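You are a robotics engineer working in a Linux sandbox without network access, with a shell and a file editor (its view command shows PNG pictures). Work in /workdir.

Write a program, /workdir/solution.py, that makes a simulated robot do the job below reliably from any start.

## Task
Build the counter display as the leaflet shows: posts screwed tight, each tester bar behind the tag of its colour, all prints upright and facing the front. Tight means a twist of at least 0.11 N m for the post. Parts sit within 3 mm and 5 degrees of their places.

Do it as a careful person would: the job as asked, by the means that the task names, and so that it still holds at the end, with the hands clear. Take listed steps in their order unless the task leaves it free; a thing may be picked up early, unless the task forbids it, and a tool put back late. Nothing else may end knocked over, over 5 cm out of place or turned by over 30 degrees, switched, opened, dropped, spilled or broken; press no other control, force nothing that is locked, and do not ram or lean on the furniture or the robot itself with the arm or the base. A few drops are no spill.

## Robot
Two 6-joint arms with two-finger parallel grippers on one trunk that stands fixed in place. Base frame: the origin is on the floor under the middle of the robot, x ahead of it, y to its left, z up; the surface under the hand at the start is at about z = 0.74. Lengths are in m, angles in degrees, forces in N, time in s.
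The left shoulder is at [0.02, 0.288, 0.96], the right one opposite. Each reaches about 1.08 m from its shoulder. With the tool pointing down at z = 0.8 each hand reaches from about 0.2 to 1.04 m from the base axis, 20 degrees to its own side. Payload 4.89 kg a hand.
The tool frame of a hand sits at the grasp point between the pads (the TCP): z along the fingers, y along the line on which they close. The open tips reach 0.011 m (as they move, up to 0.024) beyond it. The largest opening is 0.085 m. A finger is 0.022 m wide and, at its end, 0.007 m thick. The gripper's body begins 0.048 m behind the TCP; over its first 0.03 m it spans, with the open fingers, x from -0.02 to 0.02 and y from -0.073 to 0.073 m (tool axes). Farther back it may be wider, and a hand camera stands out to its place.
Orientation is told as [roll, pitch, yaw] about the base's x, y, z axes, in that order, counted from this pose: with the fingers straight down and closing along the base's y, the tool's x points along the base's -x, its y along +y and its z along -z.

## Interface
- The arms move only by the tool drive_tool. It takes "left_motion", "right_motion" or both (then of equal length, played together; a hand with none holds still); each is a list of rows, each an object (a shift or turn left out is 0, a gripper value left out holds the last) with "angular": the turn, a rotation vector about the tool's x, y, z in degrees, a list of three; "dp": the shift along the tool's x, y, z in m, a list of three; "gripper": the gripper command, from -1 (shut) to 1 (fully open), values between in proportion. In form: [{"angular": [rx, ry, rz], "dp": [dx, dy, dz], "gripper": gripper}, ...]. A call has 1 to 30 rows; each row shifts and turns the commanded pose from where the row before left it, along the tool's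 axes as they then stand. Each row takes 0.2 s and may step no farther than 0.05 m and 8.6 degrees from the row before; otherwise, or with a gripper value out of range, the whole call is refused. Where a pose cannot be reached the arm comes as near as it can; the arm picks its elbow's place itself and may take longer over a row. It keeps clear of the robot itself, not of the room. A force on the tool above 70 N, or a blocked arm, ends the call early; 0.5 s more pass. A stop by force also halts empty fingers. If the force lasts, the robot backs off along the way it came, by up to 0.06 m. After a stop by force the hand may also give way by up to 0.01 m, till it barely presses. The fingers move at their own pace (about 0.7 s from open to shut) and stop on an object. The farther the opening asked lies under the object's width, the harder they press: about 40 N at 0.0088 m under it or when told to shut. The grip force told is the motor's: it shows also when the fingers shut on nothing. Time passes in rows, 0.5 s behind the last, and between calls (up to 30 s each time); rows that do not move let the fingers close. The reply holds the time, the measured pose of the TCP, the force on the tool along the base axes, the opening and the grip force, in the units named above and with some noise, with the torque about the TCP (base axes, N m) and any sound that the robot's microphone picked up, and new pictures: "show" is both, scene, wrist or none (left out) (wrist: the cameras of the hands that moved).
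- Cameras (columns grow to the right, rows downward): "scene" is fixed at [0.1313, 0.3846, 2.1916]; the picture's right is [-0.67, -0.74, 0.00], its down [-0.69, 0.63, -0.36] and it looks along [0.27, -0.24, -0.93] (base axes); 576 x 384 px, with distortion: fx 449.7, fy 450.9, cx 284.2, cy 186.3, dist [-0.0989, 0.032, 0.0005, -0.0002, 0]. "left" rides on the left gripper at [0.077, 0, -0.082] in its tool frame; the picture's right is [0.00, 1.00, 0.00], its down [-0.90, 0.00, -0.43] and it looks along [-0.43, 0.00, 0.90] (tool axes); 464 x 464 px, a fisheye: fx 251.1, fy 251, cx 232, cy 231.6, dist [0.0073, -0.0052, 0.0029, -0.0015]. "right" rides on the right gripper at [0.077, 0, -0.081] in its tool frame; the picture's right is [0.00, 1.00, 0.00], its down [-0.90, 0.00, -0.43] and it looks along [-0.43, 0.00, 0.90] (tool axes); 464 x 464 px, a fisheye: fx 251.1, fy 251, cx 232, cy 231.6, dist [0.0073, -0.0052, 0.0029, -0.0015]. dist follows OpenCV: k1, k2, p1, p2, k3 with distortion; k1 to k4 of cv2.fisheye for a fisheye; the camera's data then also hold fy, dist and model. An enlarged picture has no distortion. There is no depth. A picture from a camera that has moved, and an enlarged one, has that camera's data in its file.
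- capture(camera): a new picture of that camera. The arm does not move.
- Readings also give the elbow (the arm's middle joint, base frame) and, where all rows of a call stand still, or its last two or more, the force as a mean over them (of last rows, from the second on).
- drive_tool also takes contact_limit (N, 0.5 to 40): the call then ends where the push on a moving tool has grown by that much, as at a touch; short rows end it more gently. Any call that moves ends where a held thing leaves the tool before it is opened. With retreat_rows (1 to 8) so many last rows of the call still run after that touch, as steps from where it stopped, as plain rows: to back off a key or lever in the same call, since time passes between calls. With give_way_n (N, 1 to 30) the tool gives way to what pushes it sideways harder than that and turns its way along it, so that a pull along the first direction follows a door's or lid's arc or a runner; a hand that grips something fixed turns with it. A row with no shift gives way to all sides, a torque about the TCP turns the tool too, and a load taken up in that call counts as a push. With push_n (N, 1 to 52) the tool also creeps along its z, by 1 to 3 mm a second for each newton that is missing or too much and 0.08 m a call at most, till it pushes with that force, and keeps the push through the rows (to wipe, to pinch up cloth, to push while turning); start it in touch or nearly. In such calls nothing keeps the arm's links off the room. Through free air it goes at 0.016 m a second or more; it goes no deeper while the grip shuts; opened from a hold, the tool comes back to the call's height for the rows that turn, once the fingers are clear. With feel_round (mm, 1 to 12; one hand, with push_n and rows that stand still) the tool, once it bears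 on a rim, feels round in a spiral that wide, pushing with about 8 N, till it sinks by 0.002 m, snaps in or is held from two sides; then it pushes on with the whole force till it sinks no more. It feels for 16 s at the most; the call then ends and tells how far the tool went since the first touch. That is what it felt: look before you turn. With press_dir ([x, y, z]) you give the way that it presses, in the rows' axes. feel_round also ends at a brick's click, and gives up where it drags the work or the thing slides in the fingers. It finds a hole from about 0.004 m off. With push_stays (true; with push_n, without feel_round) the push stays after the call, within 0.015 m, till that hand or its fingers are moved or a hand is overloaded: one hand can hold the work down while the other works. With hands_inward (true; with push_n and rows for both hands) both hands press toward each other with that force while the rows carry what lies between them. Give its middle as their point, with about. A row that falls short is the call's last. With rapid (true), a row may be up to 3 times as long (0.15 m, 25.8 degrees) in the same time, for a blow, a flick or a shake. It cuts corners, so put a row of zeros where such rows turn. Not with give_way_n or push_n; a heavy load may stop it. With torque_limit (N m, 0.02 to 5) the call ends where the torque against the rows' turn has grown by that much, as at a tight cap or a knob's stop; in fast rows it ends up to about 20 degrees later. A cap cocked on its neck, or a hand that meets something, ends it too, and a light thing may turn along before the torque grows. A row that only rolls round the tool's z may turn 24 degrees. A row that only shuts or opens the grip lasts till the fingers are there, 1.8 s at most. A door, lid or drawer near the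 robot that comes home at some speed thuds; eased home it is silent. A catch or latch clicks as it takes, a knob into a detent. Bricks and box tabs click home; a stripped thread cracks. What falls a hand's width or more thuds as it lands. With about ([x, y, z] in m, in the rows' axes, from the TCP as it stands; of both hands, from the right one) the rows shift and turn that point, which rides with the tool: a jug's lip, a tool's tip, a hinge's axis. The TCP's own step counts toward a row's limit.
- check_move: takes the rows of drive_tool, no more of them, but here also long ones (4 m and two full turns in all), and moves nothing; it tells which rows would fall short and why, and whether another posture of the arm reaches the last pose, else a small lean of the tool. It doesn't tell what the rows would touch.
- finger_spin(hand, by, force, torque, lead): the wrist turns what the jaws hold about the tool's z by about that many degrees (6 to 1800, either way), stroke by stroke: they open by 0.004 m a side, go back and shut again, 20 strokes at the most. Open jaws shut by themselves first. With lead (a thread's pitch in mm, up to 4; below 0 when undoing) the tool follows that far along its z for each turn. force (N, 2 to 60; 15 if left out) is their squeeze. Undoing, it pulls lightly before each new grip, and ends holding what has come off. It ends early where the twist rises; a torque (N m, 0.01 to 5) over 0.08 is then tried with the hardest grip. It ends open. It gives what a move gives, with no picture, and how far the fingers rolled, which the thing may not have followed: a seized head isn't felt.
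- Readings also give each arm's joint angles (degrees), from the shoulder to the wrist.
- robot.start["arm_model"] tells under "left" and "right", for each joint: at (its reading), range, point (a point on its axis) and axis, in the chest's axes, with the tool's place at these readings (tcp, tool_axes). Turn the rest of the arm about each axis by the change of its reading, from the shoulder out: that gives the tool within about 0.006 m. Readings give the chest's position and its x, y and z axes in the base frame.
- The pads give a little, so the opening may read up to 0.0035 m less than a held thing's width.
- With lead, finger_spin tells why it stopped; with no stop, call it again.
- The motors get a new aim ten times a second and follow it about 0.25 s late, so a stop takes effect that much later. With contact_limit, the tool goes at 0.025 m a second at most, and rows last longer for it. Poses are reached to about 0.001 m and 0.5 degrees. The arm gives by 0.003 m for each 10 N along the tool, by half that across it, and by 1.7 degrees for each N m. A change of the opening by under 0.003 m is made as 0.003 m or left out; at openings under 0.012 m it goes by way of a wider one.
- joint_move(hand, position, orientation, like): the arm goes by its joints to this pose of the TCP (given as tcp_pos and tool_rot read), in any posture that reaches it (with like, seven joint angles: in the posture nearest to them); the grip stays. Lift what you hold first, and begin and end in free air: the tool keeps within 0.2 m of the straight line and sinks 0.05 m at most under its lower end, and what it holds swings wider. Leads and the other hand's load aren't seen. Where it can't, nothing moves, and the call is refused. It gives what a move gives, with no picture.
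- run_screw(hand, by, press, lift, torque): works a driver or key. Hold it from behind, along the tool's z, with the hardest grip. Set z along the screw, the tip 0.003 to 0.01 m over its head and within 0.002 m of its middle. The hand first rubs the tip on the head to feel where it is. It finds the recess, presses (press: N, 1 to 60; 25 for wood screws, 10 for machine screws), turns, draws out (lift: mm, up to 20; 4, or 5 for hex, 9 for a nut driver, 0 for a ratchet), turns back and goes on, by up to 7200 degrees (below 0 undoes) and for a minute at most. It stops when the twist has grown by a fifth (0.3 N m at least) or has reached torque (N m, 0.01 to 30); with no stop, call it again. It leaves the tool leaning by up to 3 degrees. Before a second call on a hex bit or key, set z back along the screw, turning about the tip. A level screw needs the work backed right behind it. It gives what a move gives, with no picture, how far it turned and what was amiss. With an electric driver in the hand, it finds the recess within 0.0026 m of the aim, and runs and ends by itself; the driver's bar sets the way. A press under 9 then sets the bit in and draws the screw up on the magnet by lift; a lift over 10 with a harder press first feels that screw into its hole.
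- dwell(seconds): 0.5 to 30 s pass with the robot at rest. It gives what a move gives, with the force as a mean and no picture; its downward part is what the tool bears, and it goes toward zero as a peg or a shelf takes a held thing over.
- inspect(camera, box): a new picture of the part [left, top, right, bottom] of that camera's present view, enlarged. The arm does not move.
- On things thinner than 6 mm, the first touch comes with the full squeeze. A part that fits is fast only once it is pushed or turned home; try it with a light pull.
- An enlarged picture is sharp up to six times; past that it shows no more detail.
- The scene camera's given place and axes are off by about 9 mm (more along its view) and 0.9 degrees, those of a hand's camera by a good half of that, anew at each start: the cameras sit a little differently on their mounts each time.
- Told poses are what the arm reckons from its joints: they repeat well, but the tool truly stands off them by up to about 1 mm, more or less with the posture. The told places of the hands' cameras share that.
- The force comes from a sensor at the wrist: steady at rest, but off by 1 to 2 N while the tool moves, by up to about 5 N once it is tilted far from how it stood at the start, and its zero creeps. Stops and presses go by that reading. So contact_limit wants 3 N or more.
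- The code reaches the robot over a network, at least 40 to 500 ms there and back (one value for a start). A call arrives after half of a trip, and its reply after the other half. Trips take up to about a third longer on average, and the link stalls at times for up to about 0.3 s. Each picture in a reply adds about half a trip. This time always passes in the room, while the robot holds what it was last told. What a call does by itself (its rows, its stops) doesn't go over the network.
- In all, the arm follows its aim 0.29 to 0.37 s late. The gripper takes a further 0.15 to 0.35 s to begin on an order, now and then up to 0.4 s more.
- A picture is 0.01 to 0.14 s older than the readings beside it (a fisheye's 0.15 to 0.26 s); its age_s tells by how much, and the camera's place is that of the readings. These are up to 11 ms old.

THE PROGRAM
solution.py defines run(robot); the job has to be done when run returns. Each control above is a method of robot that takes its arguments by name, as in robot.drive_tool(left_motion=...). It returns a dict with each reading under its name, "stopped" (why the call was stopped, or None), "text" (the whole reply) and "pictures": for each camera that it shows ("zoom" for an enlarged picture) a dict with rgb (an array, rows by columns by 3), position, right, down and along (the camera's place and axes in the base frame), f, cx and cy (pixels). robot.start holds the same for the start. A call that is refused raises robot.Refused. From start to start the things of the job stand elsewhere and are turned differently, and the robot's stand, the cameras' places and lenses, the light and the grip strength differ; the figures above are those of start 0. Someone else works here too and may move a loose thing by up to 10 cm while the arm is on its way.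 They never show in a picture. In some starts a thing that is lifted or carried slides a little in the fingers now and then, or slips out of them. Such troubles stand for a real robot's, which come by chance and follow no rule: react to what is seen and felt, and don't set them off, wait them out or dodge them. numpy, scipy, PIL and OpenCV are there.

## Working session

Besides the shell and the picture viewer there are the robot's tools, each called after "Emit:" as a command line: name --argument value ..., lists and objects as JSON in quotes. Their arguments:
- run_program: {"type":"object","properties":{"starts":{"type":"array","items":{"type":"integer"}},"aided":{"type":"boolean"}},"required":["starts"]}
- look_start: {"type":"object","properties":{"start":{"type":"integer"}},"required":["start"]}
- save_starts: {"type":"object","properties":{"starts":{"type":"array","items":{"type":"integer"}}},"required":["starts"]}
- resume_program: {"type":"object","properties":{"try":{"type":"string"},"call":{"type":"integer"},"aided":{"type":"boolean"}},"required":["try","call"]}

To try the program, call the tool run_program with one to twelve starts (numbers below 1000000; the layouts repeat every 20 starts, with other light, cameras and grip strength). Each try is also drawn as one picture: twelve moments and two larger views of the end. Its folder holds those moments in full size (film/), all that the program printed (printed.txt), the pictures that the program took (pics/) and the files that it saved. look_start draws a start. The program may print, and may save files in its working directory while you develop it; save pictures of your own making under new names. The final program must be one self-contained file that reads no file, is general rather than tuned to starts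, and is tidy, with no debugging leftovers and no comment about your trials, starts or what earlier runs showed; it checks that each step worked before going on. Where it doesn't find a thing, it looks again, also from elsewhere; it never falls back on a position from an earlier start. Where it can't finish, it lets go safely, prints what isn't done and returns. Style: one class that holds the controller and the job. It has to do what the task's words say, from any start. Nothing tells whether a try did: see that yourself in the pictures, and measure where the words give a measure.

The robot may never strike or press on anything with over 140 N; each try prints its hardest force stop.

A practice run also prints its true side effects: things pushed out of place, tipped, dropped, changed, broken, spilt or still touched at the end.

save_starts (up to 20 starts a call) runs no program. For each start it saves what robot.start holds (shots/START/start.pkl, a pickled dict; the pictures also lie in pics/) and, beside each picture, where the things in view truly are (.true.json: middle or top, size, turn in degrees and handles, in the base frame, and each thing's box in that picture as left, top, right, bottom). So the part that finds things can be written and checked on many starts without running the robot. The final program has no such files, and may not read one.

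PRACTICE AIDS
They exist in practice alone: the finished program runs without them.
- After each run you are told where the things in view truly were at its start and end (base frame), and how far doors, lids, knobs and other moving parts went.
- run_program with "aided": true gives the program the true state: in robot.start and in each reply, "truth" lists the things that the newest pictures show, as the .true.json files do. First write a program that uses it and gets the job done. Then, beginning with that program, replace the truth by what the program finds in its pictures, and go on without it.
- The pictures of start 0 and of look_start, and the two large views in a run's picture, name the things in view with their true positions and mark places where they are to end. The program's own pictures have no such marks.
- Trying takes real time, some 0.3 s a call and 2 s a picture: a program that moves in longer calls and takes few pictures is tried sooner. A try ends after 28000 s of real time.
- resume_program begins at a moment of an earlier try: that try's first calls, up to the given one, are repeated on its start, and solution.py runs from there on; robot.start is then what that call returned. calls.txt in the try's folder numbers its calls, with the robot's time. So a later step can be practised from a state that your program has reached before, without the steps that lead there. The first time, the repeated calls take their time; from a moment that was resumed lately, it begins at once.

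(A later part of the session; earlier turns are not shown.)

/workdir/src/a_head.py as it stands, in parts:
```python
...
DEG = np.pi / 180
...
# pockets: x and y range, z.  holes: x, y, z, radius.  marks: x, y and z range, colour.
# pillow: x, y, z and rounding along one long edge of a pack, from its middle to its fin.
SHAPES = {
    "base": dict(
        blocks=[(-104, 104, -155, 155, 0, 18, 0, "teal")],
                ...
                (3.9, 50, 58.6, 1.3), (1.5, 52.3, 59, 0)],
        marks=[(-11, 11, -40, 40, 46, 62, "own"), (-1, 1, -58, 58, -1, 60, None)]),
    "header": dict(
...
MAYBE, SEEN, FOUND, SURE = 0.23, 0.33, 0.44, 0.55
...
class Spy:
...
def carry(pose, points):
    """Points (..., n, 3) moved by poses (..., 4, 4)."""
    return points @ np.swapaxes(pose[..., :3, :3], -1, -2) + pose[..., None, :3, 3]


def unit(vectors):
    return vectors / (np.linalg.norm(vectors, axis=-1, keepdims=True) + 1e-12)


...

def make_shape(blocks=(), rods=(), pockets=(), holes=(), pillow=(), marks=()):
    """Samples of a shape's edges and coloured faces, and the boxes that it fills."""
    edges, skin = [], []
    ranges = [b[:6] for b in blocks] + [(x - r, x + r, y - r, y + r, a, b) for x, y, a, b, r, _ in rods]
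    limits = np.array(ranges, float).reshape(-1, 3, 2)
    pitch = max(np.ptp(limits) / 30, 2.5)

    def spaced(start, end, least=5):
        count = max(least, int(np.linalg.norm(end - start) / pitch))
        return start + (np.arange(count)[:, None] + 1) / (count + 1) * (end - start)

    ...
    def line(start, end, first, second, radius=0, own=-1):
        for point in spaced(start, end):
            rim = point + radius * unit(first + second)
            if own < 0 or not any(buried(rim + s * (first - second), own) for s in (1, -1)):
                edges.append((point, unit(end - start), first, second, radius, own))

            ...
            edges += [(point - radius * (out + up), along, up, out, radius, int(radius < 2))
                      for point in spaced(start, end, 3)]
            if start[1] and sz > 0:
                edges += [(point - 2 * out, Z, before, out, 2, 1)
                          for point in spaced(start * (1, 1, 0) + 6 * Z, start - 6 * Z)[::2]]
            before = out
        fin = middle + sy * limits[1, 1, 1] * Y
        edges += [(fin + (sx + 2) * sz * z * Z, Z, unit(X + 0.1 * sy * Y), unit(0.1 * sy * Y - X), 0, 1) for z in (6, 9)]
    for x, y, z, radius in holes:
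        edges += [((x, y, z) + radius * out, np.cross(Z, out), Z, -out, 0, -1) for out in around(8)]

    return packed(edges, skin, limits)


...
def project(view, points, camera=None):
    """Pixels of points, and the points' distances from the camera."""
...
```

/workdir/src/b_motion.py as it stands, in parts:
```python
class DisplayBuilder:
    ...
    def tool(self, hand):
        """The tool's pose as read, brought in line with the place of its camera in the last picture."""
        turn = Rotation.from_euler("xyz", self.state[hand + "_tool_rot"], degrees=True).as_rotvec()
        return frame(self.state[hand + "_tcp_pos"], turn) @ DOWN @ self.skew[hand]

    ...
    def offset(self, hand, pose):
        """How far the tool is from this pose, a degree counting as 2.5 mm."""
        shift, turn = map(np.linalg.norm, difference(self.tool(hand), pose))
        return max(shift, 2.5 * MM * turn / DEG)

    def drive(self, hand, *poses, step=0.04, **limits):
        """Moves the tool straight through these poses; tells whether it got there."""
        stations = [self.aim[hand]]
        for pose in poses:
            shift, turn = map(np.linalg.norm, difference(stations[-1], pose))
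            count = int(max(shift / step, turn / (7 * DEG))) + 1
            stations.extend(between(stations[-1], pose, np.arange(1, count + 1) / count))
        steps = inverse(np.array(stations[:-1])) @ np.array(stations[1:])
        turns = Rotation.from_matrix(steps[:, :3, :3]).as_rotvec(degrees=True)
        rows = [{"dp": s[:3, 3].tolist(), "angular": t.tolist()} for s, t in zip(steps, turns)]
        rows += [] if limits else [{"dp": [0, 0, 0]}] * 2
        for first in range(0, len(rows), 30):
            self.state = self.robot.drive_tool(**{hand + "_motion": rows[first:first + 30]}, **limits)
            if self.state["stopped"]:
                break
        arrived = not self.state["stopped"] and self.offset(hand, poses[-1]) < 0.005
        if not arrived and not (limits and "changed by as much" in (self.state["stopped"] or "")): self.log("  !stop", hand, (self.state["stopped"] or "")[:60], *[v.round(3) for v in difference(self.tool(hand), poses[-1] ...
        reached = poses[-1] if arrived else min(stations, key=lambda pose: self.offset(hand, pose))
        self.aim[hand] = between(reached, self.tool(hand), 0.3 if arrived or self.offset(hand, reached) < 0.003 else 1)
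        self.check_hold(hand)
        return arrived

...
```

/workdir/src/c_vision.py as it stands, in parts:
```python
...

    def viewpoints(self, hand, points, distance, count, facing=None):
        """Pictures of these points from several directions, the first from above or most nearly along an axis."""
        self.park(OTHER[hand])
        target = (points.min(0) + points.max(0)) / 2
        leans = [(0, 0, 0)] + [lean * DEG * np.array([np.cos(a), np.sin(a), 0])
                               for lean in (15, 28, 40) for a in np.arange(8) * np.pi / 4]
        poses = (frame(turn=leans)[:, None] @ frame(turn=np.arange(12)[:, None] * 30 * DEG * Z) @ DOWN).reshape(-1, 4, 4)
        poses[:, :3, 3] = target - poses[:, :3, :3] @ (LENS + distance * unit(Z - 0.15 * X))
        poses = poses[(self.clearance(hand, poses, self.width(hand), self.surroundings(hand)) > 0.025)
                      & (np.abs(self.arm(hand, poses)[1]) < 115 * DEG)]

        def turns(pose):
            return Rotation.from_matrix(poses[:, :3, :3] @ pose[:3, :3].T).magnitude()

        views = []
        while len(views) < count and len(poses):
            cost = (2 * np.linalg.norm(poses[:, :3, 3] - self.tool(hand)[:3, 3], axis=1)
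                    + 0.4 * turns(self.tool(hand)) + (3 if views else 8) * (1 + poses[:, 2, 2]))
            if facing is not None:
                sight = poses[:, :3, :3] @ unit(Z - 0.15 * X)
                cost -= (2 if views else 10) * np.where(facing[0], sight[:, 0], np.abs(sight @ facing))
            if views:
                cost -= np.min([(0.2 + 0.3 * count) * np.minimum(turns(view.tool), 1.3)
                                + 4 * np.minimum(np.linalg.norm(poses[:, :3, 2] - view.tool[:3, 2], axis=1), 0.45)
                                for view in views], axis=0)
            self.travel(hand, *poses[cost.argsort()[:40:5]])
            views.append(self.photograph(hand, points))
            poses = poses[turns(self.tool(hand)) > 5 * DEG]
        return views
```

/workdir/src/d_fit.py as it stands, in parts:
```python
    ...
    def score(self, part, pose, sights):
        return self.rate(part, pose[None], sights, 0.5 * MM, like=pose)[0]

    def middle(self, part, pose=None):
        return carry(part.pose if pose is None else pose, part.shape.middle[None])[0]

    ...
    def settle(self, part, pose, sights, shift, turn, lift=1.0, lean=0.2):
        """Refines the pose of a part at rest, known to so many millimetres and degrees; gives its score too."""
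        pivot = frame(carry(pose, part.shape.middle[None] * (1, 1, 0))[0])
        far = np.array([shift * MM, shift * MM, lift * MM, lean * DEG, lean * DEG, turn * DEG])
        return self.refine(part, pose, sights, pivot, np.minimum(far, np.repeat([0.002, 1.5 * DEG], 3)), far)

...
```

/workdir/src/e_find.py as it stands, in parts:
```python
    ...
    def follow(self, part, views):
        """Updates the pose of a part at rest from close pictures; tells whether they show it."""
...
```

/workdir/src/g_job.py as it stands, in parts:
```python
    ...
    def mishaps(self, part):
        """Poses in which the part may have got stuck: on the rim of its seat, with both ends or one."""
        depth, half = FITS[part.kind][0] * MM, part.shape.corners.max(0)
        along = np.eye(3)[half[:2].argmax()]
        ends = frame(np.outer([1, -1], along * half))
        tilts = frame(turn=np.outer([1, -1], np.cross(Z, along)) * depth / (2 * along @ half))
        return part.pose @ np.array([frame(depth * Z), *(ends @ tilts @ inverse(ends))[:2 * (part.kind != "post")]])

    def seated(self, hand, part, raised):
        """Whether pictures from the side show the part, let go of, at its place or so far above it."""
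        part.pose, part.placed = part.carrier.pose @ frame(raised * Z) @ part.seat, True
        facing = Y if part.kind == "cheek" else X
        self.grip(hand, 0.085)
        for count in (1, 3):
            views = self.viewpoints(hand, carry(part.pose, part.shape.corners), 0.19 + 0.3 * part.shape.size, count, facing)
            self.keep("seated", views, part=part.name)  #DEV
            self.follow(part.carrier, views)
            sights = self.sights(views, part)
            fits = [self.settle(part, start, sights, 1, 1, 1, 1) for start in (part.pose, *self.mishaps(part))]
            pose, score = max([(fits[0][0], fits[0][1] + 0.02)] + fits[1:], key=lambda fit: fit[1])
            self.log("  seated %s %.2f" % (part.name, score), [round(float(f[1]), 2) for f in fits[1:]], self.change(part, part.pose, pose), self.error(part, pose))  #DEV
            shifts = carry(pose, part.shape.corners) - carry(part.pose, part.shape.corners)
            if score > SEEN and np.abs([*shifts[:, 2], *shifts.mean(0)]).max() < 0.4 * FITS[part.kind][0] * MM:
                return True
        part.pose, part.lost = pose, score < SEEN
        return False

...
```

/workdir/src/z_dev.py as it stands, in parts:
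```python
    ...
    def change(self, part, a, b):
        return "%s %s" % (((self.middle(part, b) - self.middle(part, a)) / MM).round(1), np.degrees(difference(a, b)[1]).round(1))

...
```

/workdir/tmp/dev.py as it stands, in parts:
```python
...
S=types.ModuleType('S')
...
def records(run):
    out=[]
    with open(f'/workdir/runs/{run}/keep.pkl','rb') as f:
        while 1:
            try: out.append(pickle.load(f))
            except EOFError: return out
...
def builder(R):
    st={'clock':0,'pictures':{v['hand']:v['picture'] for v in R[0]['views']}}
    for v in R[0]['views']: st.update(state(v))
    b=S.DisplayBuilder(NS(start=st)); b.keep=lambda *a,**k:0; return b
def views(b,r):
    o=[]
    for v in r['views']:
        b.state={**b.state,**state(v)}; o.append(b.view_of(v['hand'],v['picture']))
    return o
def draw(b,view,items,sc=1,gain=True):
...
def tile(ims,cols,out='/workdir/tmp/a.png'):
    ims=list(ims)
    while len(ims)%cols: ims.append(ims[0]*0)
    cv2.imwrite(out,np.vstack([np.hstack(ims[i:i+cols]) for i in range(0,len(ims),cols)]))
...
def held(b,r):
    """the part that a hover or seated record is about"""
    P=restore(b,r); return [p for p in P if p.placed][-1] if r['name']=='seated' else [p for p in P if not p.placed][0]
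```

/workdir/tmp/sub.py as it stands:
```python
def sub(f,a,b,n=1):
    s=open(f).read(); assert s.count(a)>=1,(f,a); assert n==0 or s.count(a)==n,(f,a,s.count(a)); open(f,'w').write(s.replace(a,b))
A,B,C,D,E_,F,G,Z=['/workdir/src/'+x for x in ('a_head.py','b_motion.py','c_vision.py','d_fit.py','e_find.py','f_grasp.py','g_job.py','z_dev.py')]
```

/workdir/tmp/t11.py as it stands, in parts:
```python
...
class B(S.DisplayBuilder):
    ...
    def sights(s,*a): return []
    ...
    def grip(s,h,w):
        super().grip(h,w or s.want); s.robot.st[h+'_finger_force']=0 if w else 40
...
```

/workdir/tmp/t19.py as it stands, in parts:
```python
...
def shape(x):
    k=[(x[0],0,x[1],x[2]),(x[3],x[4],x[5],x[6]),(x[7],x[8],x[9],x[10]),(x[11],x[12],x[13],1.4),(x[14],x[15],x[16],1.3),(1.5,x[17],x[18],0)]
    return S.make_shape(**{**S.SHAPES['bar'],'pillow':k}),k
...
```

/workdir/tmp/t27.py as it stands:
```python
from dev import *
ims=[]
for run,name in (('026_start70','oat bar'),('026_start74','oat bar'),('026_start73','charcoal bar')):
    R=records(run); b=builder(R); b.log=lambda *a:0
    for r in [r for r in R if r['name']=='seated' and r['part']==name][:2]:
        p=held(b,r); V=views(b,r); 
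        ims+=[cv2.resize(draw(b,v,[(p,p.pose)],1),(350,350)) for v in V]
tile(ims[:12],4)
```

View /workdir/start0/pics/000_scene.png

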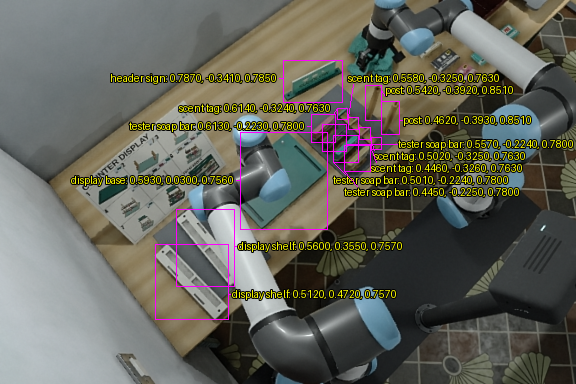

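```bash
cd /workdir/tmp; python t27.py
```

```text
(no output)
```

View /workdir/tmp/a.png

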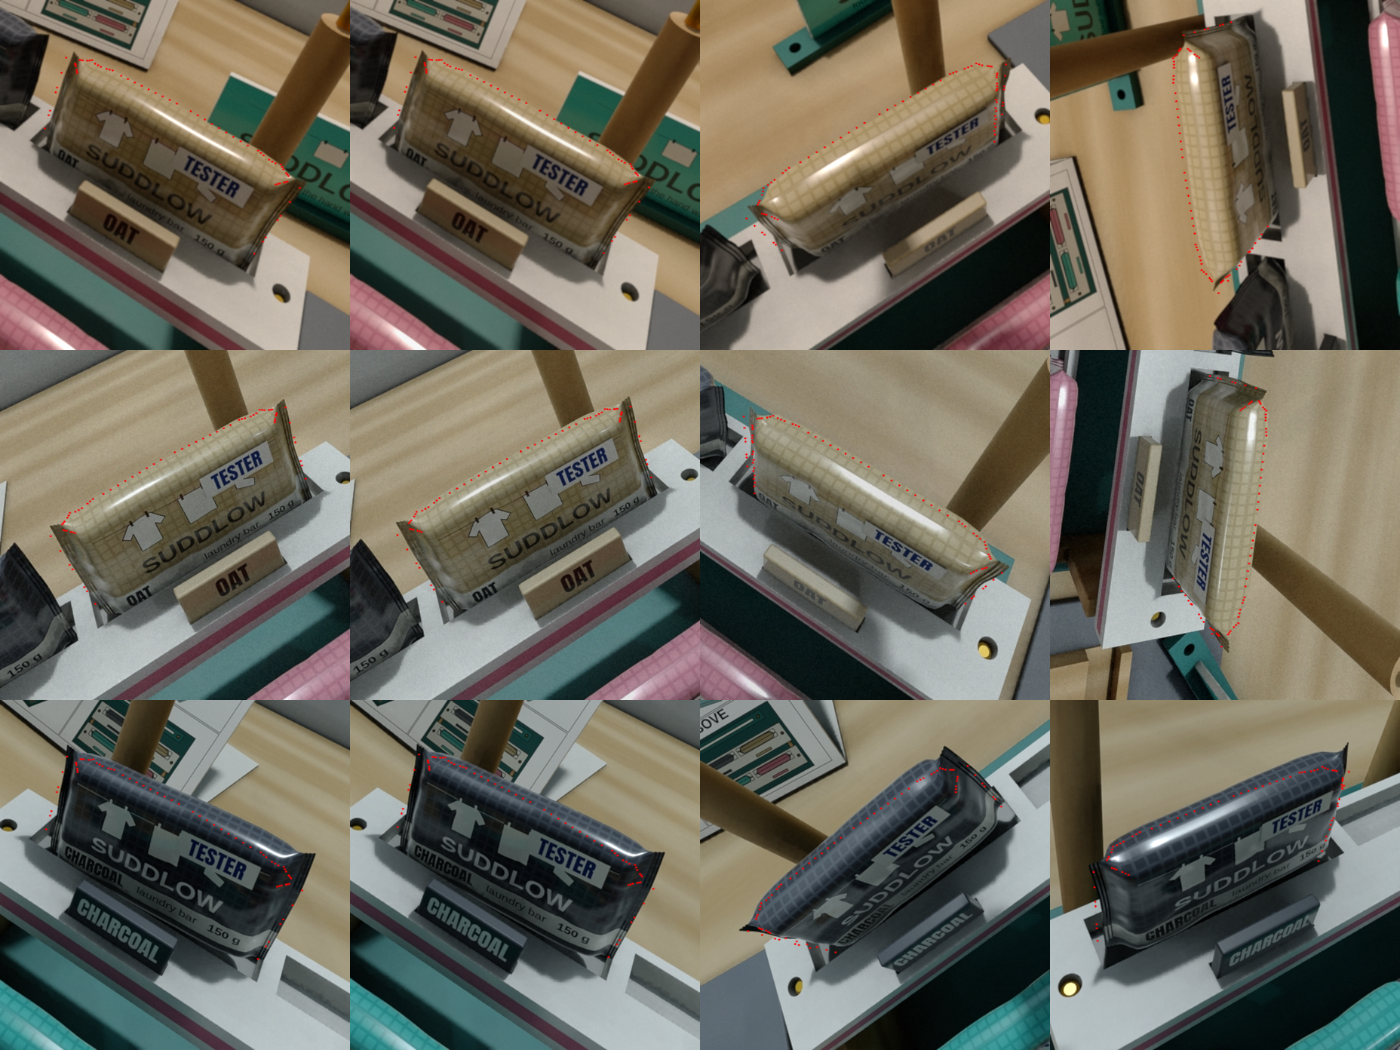

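```bash
cd /workdir/tmp; cat > t29.py <<'EOF'
from dev import *
ims=[]
def rect(b,view,pose,x,ys,zs,sc=4):
    Yg,Zg=np.meshgrid(np.arange(ys[0],ys[1],-1/sc),np.arange(zs[0],zs[1],-1/sc))
    P=np.stack([x+0*Yg,Yg,Zg],-1)*1e-3
    px=S.project(view,S.carry(pose,P.reshape(-1,3)))[0].reshape(*Yg.shape,2).astype(np.float32)
    im=cv2.remap(view.raw['rgb'][...,::-1].copy(),px,None,cv2.INTER_CUBIC)
    im=np.clip(im*(220/np.percentile(im,98)),0,255).astype(np.uint8)
    for y in range(-60,61,10): cv2.line(im,(int((ys[0]-y)*sc),0),(int((ys[0]-y)*sc),8 if y else 20),(0,0,255))
    for z in range(0,61,10): cv2.line(im,(0,int((zs[0]-z)*sc)),(12,int((zs[0]-z)*sc)),(0,0,255))
    return im
for run in ('026_start67','026_start73','026_start74'):
    R=records(run); b=builder(R); b.log=lambda *a:0
    for name in ('mint bar','rose bar','charcoal bar','oat bar'):
        r=[r for r in R if r['name']=='seated' and r['part']==name][-1]
        p=held(b,r); V=views(b,r)
        t=min([t for t in r['truth'] if t['name']=='tester soap bar'],key=lambda t:np.linalg.norm(t['centre']-b.middle(p)))
        print(run,name,(t['centre']-b.middle(p))*1000,t['tilt'],t['yaw'],t['size'])
        ims.append(rect(b,V[0],p.pose,-10,(62,-62),(68,-4)))
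tile(ims,3)
EOF
python t29.py
```

```text
026_start67 mint bar [ 1.48  0.25 -2.6 ] 90 -90.0 [0.115, 0.061, 0.021]
026_start67 rose bar [ 1.96  0.38 -2.81] 90 -89.0 [0.115, 0.061, 0.021]
026_start67 charcoal bar [ 1.14 -0.04 -2.07] 90 -90.0 [0.115, 0.061, 0.021]
026_start67 oat bar [ 1.69 -1.13 -2.93] 90 -90.0 [0.115, 0.061, 0.021]
026_start73 mint bar [-0.35 -1.49 -2.29] 90 -90.0 [0.115, 0.061, 0.021]
026_start73 rose bar [-0.87 -1.36 -2.8 ] 90 -90.0 [0.115, 0.061, 0.021]
026_start73 charcoal bar [-1.53  0.05 -1.42] 90 -90.0 [0.115, 0.061, 0.021]
026_start73 oat bar [-0.37 -2.05 -2.69] 90 -90.0 [0.115, 0.061, 0.021]
026_start74 mint bar [ 2.37 -3.76 -2.24] 90 -90.0 [0.115, 0.061, 0.021]
026_start74 rose bar [ 2.55 -2.44 -2.85] 90 -91.0 [0.115, 0.061, 0.021]
026_start74 charcoal bar [ 0.65 -0.62 -1.74] 90 -90.0 [0.115, 0.061, 0.021]
026_start74 oat bar [ 1.02 -0.55 -1.16] 90 -90.0 [0.115, 0.061, 0.021]
```

View /workdir/tmp/a.png

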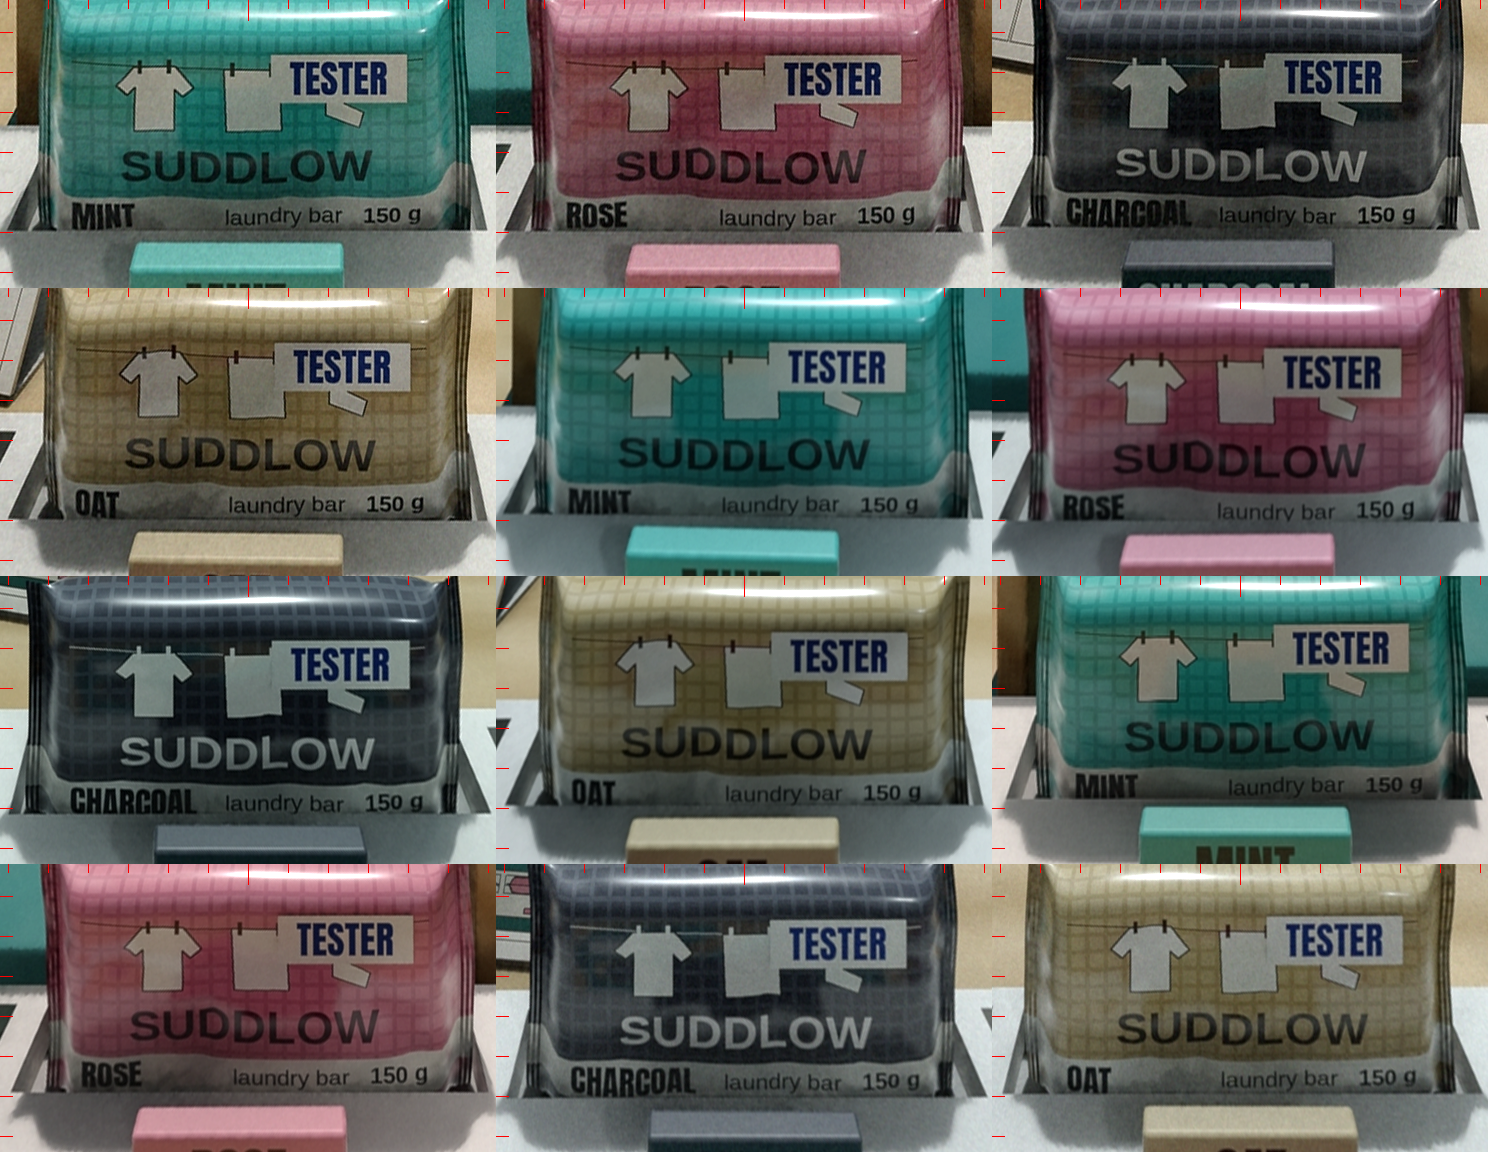

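```bash
cd /workdir; grep -E "==|follow (shelf|base)|seated|peck|push" runs/026_start67/log.txt | cut -c1-150 | sed -n 1,140p
```

```text
 186 == cheek
 229  follow base 0.75 [-0.7 -0.4 -1.9] [0.2 0.2 -0.1] | err [-1.3 -0.3 -0.4] y-90.0 t0
 235  follow base 0.72 [-0.1 0. 0.2] [0.1 0. 0.] | err [-1.4 -0.3 -0.2] y-90.0 t0
 245  peck [0. 0.] [0.7 -0.2 10.6] [-0.2, 0.3, 0.6]
 248  peck [-0.2 0.] [0.8 -0.2 10.6] [-0.2, 0.5, 0.4]
 251  peck [-0.2 0.] [0.2 -0. 10.3] [0.1, 0.8, 0.1]
 254  peck [-0.6 0.] [-0.5 0.2 10.] [-0.4, 0.4, 0.6]
 259  peck [-0.4 -0.6] [0.1 -0.1 -0.3] [1.0, 0.6, 0.2]
 270  follow base 0.66 [1. -0.5 -0.3] [-0. -0. 0.4] | err [-0.4 -0.8 -0.5] y-90.0 t0
 270  seated cheek 0.52 [0.29, 0.22, 0.35] [-0.8 0.7 -0.8] [0.1 -0.2 -0.1] | err [-0.7 -0.4 -0.7] y-90.0 t0
 270 == cheek
 295  follow base 0.67 [-1.3 0.9 0.] [-0. -0.1 -0.] | err [-1.7 0.1 -0.5] y-90.0 t0
 301  follow base 0.66 [-0.2 -0.1 0.5] [-0.2 0.1 -0.] | err [-1.8 -0. 0.1] y-90.0 t0
 312  peck [0. 0.] [-0.5 -0.3 10.2] [0.6, 0.5, -1.0]
 316  peck [0.2 0.] [-0.3 -0. 0.3] [-0.1, 0.6, 0.1]
 326  follow base 0.64 [0.4 1. 0.2] [-0. -0. -0.2] | err [-1.4 1. 0.2] y-90.0 t0
 326  seated cheek 0.54 [0.35, 0.28, 0.25] [0.2 -0.5 -0.7] [-0.1 -0.1 0.] | err [-2. 0.5 -0.3] y-90.0 t0
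 326 == post
 360  follow base 0.68 [0.7 -1.1 1.7] [0.3 -0.2 0.1] | err [-0.7 -0.1 1.9] y-90.0 t0
 370  peck [0. 0.] [0.3 0.4 -2.1] [0.2, 0.5, -2.3]
 380  follow base 0.65 [-1.9 -0.8 -0.1] [-0.2 -0.1 -0.] | err [-1.6 0. 1.8] y-90.0 t0
 380  seated post 0.65 [0.52] [0.5 0.4 -0.8] [-0.2 0.1 0.] | err [-1.6 0.5 2.3] y63.0 t0
 521  follow base 0.67 [-0.9 -0.3 -1.9] [0. -0. 0.2] | err [-2.6 -0.3 -0.1] y-90.0 t0
 521  seated post 0.69 [0.58] [1.6 0.3 -0.7] [-0.1 0.3 -0.] | err [-1.7 -0.7 -0.4] y71.0 t0
 521 == post
 549  follow base 0.69 [2.1 0.1 1.1] [-0.3 0.2 0.] | err [-0.5 -0.2 1.1] y-90.0 t0
 559  peck [0. 0.] [0.1 -0. -1.5] [0.3, 0.0, -2.6]
 569  follow base 0.66 [-0.7 -0.1 -0.1] [0.1 0.1 -0.2] | err [-1.2 -0.3 1.] y-90.0 t0
 569  seated post 0.69 [0.51] [-0.1 -0.3 -0.3] [0. 0.1 0.] | err [-0.7 -0.1 1.6] y92.0 t0
 702  follow base 0.61 [-0.1 0.3 -0.2] [-0. 0. -0.1] | err [-1.3 0.1 0.8] y-90.0 t0
 702  seated post 0.66 [0.51] [0.6 -0.3 0.2] [0.1 0.2 -0.1] | err [-0.2 0.2 1.1] y100.0 t0
 702 == shelf
 715  follow shelf 0.74 [-0.3 0.3 0.2] [-0.4 0.1 0.] | err [-1.1 -0.3 0.6] y2.0 t0
 731  follow base 0.59 [-0.9 0.5 -0.5] [0.1 -0.1 0.1] | err [-2.2 0.5 0.3] y-90.0 t0
 738  follow base 0.56 [0.3 0.1 -0.3] [-0.1 -0.1 -0.1] | err [-1.9 0.7 0.] y-90.0 t0
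 747  peck [0. 0.] [0.2 0.5 13.1] [0.1, 0.5, -2.1]
 752  peck [-0.2 -0.6] [0.4 -0.5 0.3] [0.5, 0.0, -0.1]
 764  follow base 0.68 [-0.3 -1.2 -1.7] [0.2 0. 0.1] | err [-2.2 -0.5 -1.7] y-90.0 t0
 764  seated shelf 0.73 [0.3, 0.71, 0.72] [-0.3 -0. 0.4] [-0.1 -0.2 -0.1] | err [-2.4 -0.7 -0.7] y-90.0 t0
 764 == shelf
 774  follow shelf 0.74 [0. 0.3 0.4] [-0.8 0.1 0.] | err [-1.3 -0.3 0.6] y2.0 t0
 790  follow base 0.60 [0.4 1. 1.5] [-0.1 -0.2 -0.] | err [-1.8 0.4 -0.1] y-90.0 t0
 797  follow base 0.63 [-0. -0.2 0.3] [-0. 0.2 0.] | err [-1.8 0.3 0.2] y-90.0 t0
 809  peck [0. 0.] [0.8 0. 0.4] [0.5, 0.6, 0.4]
 819  follow base 0.68 [-0.6 -0.6 -0.7] [0. -0.2 -0.] | err [-2.4 -0.3 -0.5] y-90.0 t0
 819  seated shelf 0.77 [0.27, 0.75, 0.7] [0.9 0.2 -0.1] [0. 0.1 0.] | err [-2.7 0.1 -0.1] y-90.0 t0
 819 == mint tag
 850  follow shelf 0.70 [1.1 0.7 2.7] [0. -0. 0.] | err [-1.4 0.3 2.6] y-90.0 t0
 859  peck [0. 0.] [-0. -0.4 -0.4] [0.6, 0.4, 1.0]
 870  follow shelf 0.63 [1. 2.2 -1.3] [0. 0. -0.1] | err [-0.3 2.6 1.3] y-90.0 t0
 870  seated mint tag 0.70 [0.33, 0.2, 0.24] [-0.3 -3.1 0.2] [0.2 -0.8 0.2] | err [0.1 0.5 1.9] y-90.0 t0
 870 == rose tag
 894  follow shelf 0.71 [-1.1 -3.2 1.] [-0.3 0.3 -0.] | err [-1.5 -0.7 2.3] y-90.0 t0
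 899  follow shelf 0.63 [0.1 0.3 -0.] [0. -0. -0.] | err [-1.3 -0.4 2.3] y-90.0 t0
 907  peck [0. 0.] [-0.1 0.1 7.8] [0.3, 1.6, -1.1]
 909  push [-0.2 0.1 -1.] [-0.6, 0.1, 7.6]
 921  follow shelf 0.64 [-0.3 0.2 -0.9] [0.1 -0.1 0.1] | err [-0.6 0.8 1.4] y-90.0 t0
 921  seated rose tag 0.56 [0.34, 0.23, 0.23] [-0.3 -0.8 0.1] [-0. -0.7 0.1] | err [-0.9 0.1 2.2] y-90.0 t0
 921 == charcoal tag
 947  follow shelf 0.73 [2. 0.6 2.5] [-0. -0. 0.] | err [-0.5 0.5 2.6] y-90.0 t0
 952  follow shelf 0.76 [0. -0.1 0.] [0. -0. 0.] | err [-0.5 0.4 2.6] y-90.0 t0
 962  peck [0. 0.] [-0.1 0.5 -0.5] [0.3, 0.6, 0.4]
 973  follow shelf 0.61 [0.4 0.5 -1.] [-0. 0. -0.] | err [-0.1 0.9 1.6] y-90.0 t0
 973  seated charcoal tag 0.60 [0.37, 0.28, 0.23] [0. -0.9 0.1] [-0.1 -0.3 0.2] | err [-0.3 -0.1 2.] y-90.0 t0
 973 == oat tag
1000  follow shelf 0.71 [-0.8 -0.8 0.6] [-0.4 0.1 0.] | err [-0.9 0. 2.2] y-90.0 t0
1010  peck [0. 0.] [0.2 0.2 -1.7] [0.4, 0.5, 0.3]
1022  follow shelf 0.64 [0.7 0.4 -0.7] [0.4 0.1 -0.] | err [-0.2 0.4 1.6] y-90.0 t0
1022  seated oat tag 0.58 [0.33, 0.24, 0.27] [-0.2 -0.8 0.1] [0.1 -1.3 -0.3] | err [-0.4 0.6 2.3] y-90.0 t0
1022 == mint bar
1045  follow shelf 0.67 [-0.3 -0.3 0.5] [0. 0. 0.3] | err [-1. 0.5 1.9] y-90.0 t0
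1055  peck [0. 0.] [0.3 0.6 0.1] [0.4, 0.6, 0.3]
1066  follow shelf 0.69 [-0.3 0.2 0.4] [0.1 0.1 -0.2] | err [-1.2 0.7 2.2] y-90.0 t0
1066  seated mint bar 0.52 [0.52, 0.36, 0.3] [1.1 0.8 12.6] [-1.4 -1.5 -1.] | err [-0.4 0.6 15.2] y-90.0 t90
1080  follow shelf 0.60 [1.4 -0.3 -1.5] [0.1 -0.1 0.2] | err [0.2 0.4 0.7] y-90.0 t0
1080  seated mint bar 0.52 [0.33, 0.32, 0.34] [0.2 0. 1.4] [-0. 1. -0.1] | err [-0.2 -0.5 2.6] y-90.0 t90
1080 == rose bar
1111  follow shelf 0.51 [-1.5 0.1 1.5] [-0.2 0.1 -0.] | err [-1.3 0.5 2.2] y-90.0 t0
1120  peck [0. 0.] [0.5 1.2 1.7] [0.2, 0.4, -2.4]
1131  follow shelf 0.61 [0.2 -0. -0.3] [-0. 0. -0.2] | err [-1.1 0.5 1.8] y-90.0 t0
1131  seated rose bar 0.61 [0.35, 0.51, 0.2] [0. 1. 1.3] [-1.2 -1.3 -1.6] | err [-2. 0.6 3.8] y-89.0 t90
1131 == charcoal bar
1156  follow shelf 0.66 [-0.6 -0.5 0.3] [-0.2 -0. 0.2] | err [-0.8 -0.1 1.9] y-90.0 t0
1165  peck [0. 0.] [-0.4 -0. -0.2] [-0.3, -0.3, 0.2]
1177  follow shelf 0.63 [-0.1 0.2 0.2] [0. -0. -0.3] | err [-0.8 0.1 2.1] y-90.0 t0
1177  seated charcoal bar 0.55 [0.27, 0.27, 0.27] [1.1 -0.3 0.3] [-0.1 -0.6 -0.1] | err [0.3 -0.1 2.5] y-90.0 t90
1177 == oat bar
1202  follow shelf 0.54 [0.1 -0.1 0.1] [0. -0. 0.2] | err [-0.8 -0. 2.1] y-90.0 t0
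1212  peck [0. 0.] [0.5 -0.5 0.2] [-0.5, 0.0, -0.5]
1223  follow shelf 0.60 [0.2 0.1 -0.4] [0. 0. -0.2] | err [-0.5 0.1 1.7] y-90.0 t0
1223  seated oat bar 0.43 [0.3, 0.29, 0.15] [0.5 -1.4 1.2] [-0. -0.3 -0.2] | err [-1.1 -0.2 3.7] y-90.0 t90
1223 == header
1250  follow base 0.59 [1.1 -0.8 2.5] [-0.1 0.2 0.2] | err [-1.3 -1. 2.] y-90.0 t0
1263  peck [0. 0.] [0.2 0.7 -0.1] [-0.3, 0.2, -0.3]
1274  follow base 0.51 [-0.3 0.2 0.1] [0. -0. -0.1] 
1274  seated header 0.74 [0.31, 0.33, 0.39] [0.9 0.1 -1.6] [-0. 0.3 -0.1] | err [-0.5 0.2 0.5] y-90.0 t0
```

```bash
cd /workdir/tmp; cat > e1.py <<'EOF'
from sub import *
sub(A,'''# pillow: x, y, z and rounding along one long edge of a pack, from its middle to its fin.
''','''# pillow: x, y, z and rounding along one long edge of a pack, from its middle to its fin.
# prints: x of a face, then y and z of the corners of a line that is printed on it.
''')
sub(A,'''        marks=[(-11, 11, -40, 40, 46, 62, "own"), (-1, 1, -58, 58, -1, 60, None)]),''','''        prints=[(-10.5, -6, 54, -40, 54, -40, 42, -8.5, 42, -8.5, 34.8, 5.5, 34.8, 5.7, 50, -5, 50),
                (-10.5, 28.5, 45, 28.5, 35, 18.5, 35, 18.5, 45), (-10.5, 40, 18.3, -40, 18.3)],
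        marks=[(-11, 11, -40, 40, 46, 62, "own"), (-1, 1, -58, 58, -1, 60, None)]),''')
sub(A,"def make_shape(blocks=(), rods=(), pockets=(), holes=(), pillow=(), marks=()):","def make_shape(blocks=(), rods=(), pockets=(), holes=(), pillow=(), prints=(), marks=()):")
sub(A,'''    for x, y, z, radius in holes:''','''    for x, *course in prints:
        corners, legible = np.insert(np.reshape(course, (-1, 2)), 0, x, axis=1), unit(np.sign(x) * X - 0.4 * Z)
        for start, end in zip(corners, corners[1:]):
            edges += [(point, unit(end - start), legible, legible, 0, -1) for point in spaced(start, end, 2)]
    for x, y, z, radius in holes:''')
sub(A,"np.insert(np.reshape(course, (-1, 2)), 0, x, axis=1)","np.array([(x, y, z) for y, z in zip(course[::2], course[1::2])])")
sub(C,'''    def viewpoints(self, hand, points, distance, count, facing=None):
        """Pictures of these points from several directions, the first from above or most nearly along an axis."""''','''    def viewpoints(self, hand, points, distance, count, facing=None, views=()):
        """So many pictures of these points from different directions, the first from above or nearest to an axis."""''')
sub(C,'''        views = []
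        while len(views) < count and len(poses):''','''        views = list(views)
        while len(views) < count and len(poses):''')
sub(C,'''            if views:
                cost -= np.min([(0.2''','''            if views:
                cost += 9 * np.any([turns(view.tool) < 5 * DEG for view in views], axis=0)
                cost -= np.min([(0.2''')
sub(C,'''            poses = poses[turns(self.tool(hand)) > 5 * DEG]
''','')
sub(G,'''        facing = Y if part.kind == "cheek" else X
        self.grip(hand, 0.085)
        for count in (1, 3):
            views = self.viewpoints(hand, carry(part.pose, part.shape.corners), 0.19 + 0.3 * part.shape.size, count, facing)
''','''        facing, distance, views = Y if part.kind == "cheek" else X, 0.19 + 0.3 * part.shape.size, []
        self.grip(hand, 0.085)
        for count, least in ((1, SEEN), (3, MAYBE)):
            views = self.viewpoints(hand, carry(part.pose, part.shape.corners), distance, count, facing, views)
''')
sub(G,"fits[0][1] + 0.02)","fits[0][1] + 0.05)")
sub(G,"if score > SEEN and np.abs(","if score > least and np.abs(")
sub(B,"self.offset(hand, poses[-1]) < 0.005","self.offset(hand, poses[-1]) < 0.01")
sub(B,"0.3 if arrived or self.offset(hand, reached) < 0.003 else 1","0.3 if self.offset(hand, reached) < 0.003 else 1")
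EOF
python e1.py; cat > t30.py <<'EOF'
from dev import *
for run in sys.argv[2:]:
    R=records(run); b=builder(R); b.log=lambda *a:0
    for r in [r for r in R if r['name']=='seated' and sys.argv[1] in r['part']]:
        p=held(b,r); V=views(b,r); b.follow(p.carrier,V); sights=b.sights(V,p)
        fits=[b.settle(p,s,sights,1,1,1,1) for s in (p.pose,*b.mishaps(p))]
        print(run[-2:],p.name,len(V),*['%.2f %s'%(s,b.change(p,p.pose,f)) for f,s in fits[:1]],*['%.2f z%.0f'%(s,(b.middle(p,f)-b.middle(p))[2]*1e3) for f,s in fits[1:]])
EOF
time python t30.py bar 026_start67 026_start70 026_start72 026_start73 026_start74
```

```text
67 mint bar 1 0.49 [ 0.8 -0.1  0.3] [-0.2  0.3 -0.2] 0.45 z11 0.33 z6 0.29 z11
67 mint bar 3 0.53 [0.7 0.2 1. ] [ 0.2  0.1 -0. ] 0.33 z13 0.41 z2 0.40 z3
67 rose bar 1 0.61 [0.  0.7 1. ] [-0.6  0.3 -0.9] 0.31 z12 0.32 z3 0.22 z3
67 charcoal bar 1 0.60 [ 0.7 -0.5  0.2] [ 0.1  0.2 -0.1] 0.24 z13 0.43 z3 0.29 z2
67 oat bar 1 0.47 [ 1.3 -0.8  0.3] [-0.   0.1 -0.6] 0.30 z14 0.29 z4 0.19 z6
70 mint bar 1 0.46 [ 1.5 -1.4 -0. ] [-0.1  0.1 -0.4] 0.42 z12 0.23 z5 0.25 z9
70 mint bar 3 0.48 [ 1.1 -1.   0.4] [ 0.3 -0.   0.1] 0.28 z12 0.35 z4 0.37 z2
70 rose bar 1 0.59 [ 0.  -0.5  0.8] [ 0.2  0.4 -0.1] 0.26 z13 0.25 z4 0.31 z4
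70 charcoal bar 1 0.58 [ 2.1  0.2 -0.9] [-0.3  1.1 -0.9] 0.23 z13 0.26 z5 0.33 z5
70 oat bar 1 0.36 [ 0.5 -0.2 -0.1] [ 0.   0.3 -0.5] 0.23 z12 0.24 z7 0.24 z4
70 oat bar 3 0.26 [-1.   0.3  1.6] [-0.1 -0.1 -0.3] 0.23 z9 0.22 z8 0.23 z5
72 mint bar 1 0.45 [ 1.3 -0.1  0. ] [-0.1  0.2 -0.4] 0.39 z11 0.29 z8 0.23 z9
72 rose bar 1 0.60 [ 0.1 -0.1  1.1] [-0.3 -0.3 -1. ] 0.28 z12 0.27 z4 0.36 z3
72 charcoal bar 1 0.61 [ 1.9 -0.7 -0.3] [-0.1  0.4 -0.2] 0.19 z11 0.44 z2 0.39 z3
72 oat bar 1 0.36 [ 0.1 -0.5  1.1] [-0.5  0.2 -1.4] 0.26 z11 0.17 z6 0.19 z5
72 oat bar 3 0.31 [ 1.2 -0.2  0.3] [ 0.5  0.5 -0.1] 0.25 z12 0.21 z8 0.21 z5
73 mint bar 1 0.50 [ 0.8 -0.4 -0.1] [ 0.  -0.  -0.2] 0.43 z13 0.36 z3 0.19 z4
73 rose bar 1 0.62 [-0.1 -0.4  0.2] [ 0.1  0.4 -0.6] 0.29 z15 0.31 z4 0.36 z2
73 charcoal bar 1 0.37 [ 1.7 -0.1  2.4] [-1.6 -0.2 -1.3] 0.38 z10 0.57 z5 0.30 z3
73 charcoal bar 3 0.36 [ 2.1 -0.1  1.9] [-0.4 -0.2 -0.3] 0.43 z8 0.56 z7 0.35 z7
73 charcoal bar 1 0.61 [ 0.8  0.2 -0.6] [ 0.5  0.7 -0.3] 0.21 z13 0.21 z3 0.26 z3
73 oat bar 1 0.34 [-0.2 -1.3  0.9] [-0.1 -0.3 -0.8] 0.25 z13 0.23 z8 0.21 z6
73 oat bar 3 0.37 [-0.2 -1.1  0.7] [-0.2  0.2 -0. ] 0.26 z11 0.30 z4 0.26 z4
74 mint bar 1 0.47 [ 0.4 -1.5  0.5] [-0.3  0.4 -0. ] 0.35 z13 0.33 z7 0.29 z6
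74 rose bar 1 0.59 [ 0.6 -1.2  0.8] [-0.6  0.4 -1. ] 0.30 z12 0.48 z2 0.21 z3
74 charcoal bar 1 0.53 [ 1.9 -0.6 -0.3] [ 0.5  0.9 -0.1] 0.22 z12 0.37 z2 0.36 z4
74 oat bar 1 0.34 [ 1.1 -0.3  0.3] [0.4 0.4 0.2] 0.25 z12 0.19 z4 0.20 z6
74 oat bar 3 0.33 [ 1.4 -0.2  0.1] [0.2 0.2 0.1] 0.28 z15 0.23 z10 0.19 z6
real	1m56.438s
user	1m37.094s
sys	0m0.898s
```

```bash
cd /workdir/tmp; cat > t31.py <<'EOF'
from dev import *
ims=[]
for run,name in (('026_start70','oat bar'),('026_start74','oat bar'),('026_start70','mint bar')):
    R=records(run); b=builder(R); b.log=lambda *a:0
    r=[r for r in R if r['name']=='seated' and r['part']==name][-1]
    p=held(b,r); V=views(b,r); b.follow(p.carrier,V); sights=b.sights(V,p)
    f,s=b.settle(p,p.pose,sights,1,1,1,1)
    for si in sights:
        b.score(p,f,[si]); print(run,name,np.ravel(b.terms))
    ims+=[cv2.resize(draw(b,v,[(p,f)],2),(480,480),interpolation=cv2.INTER_AREA) for v in V]
tile(ims[:12],3)
EOF
python t31.py
```

```text
026_start70 oat bar [0.47 0.72 0.68 0.25]
026_start70 oat bar [0.32 0.56 0.52 0.2 ]
026_start70 oat bar [0.26 0.86 0.46 0.26]
026_start74 oat bar [0.5  0.72 0.42 0.25]
026_start74 oat bar [0.41 0.52 0.54 0.2 ]
026_start74 oat bar [0.4  0.84 0.51 0.26]
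026_start70 mint bar [0.54 0.67 0.39 0.25]
026_start70 mint bar [0.6  0.77 0.66 0.26]
026_start70 mint bar [0.72 0.76 0.51 0.25]
```

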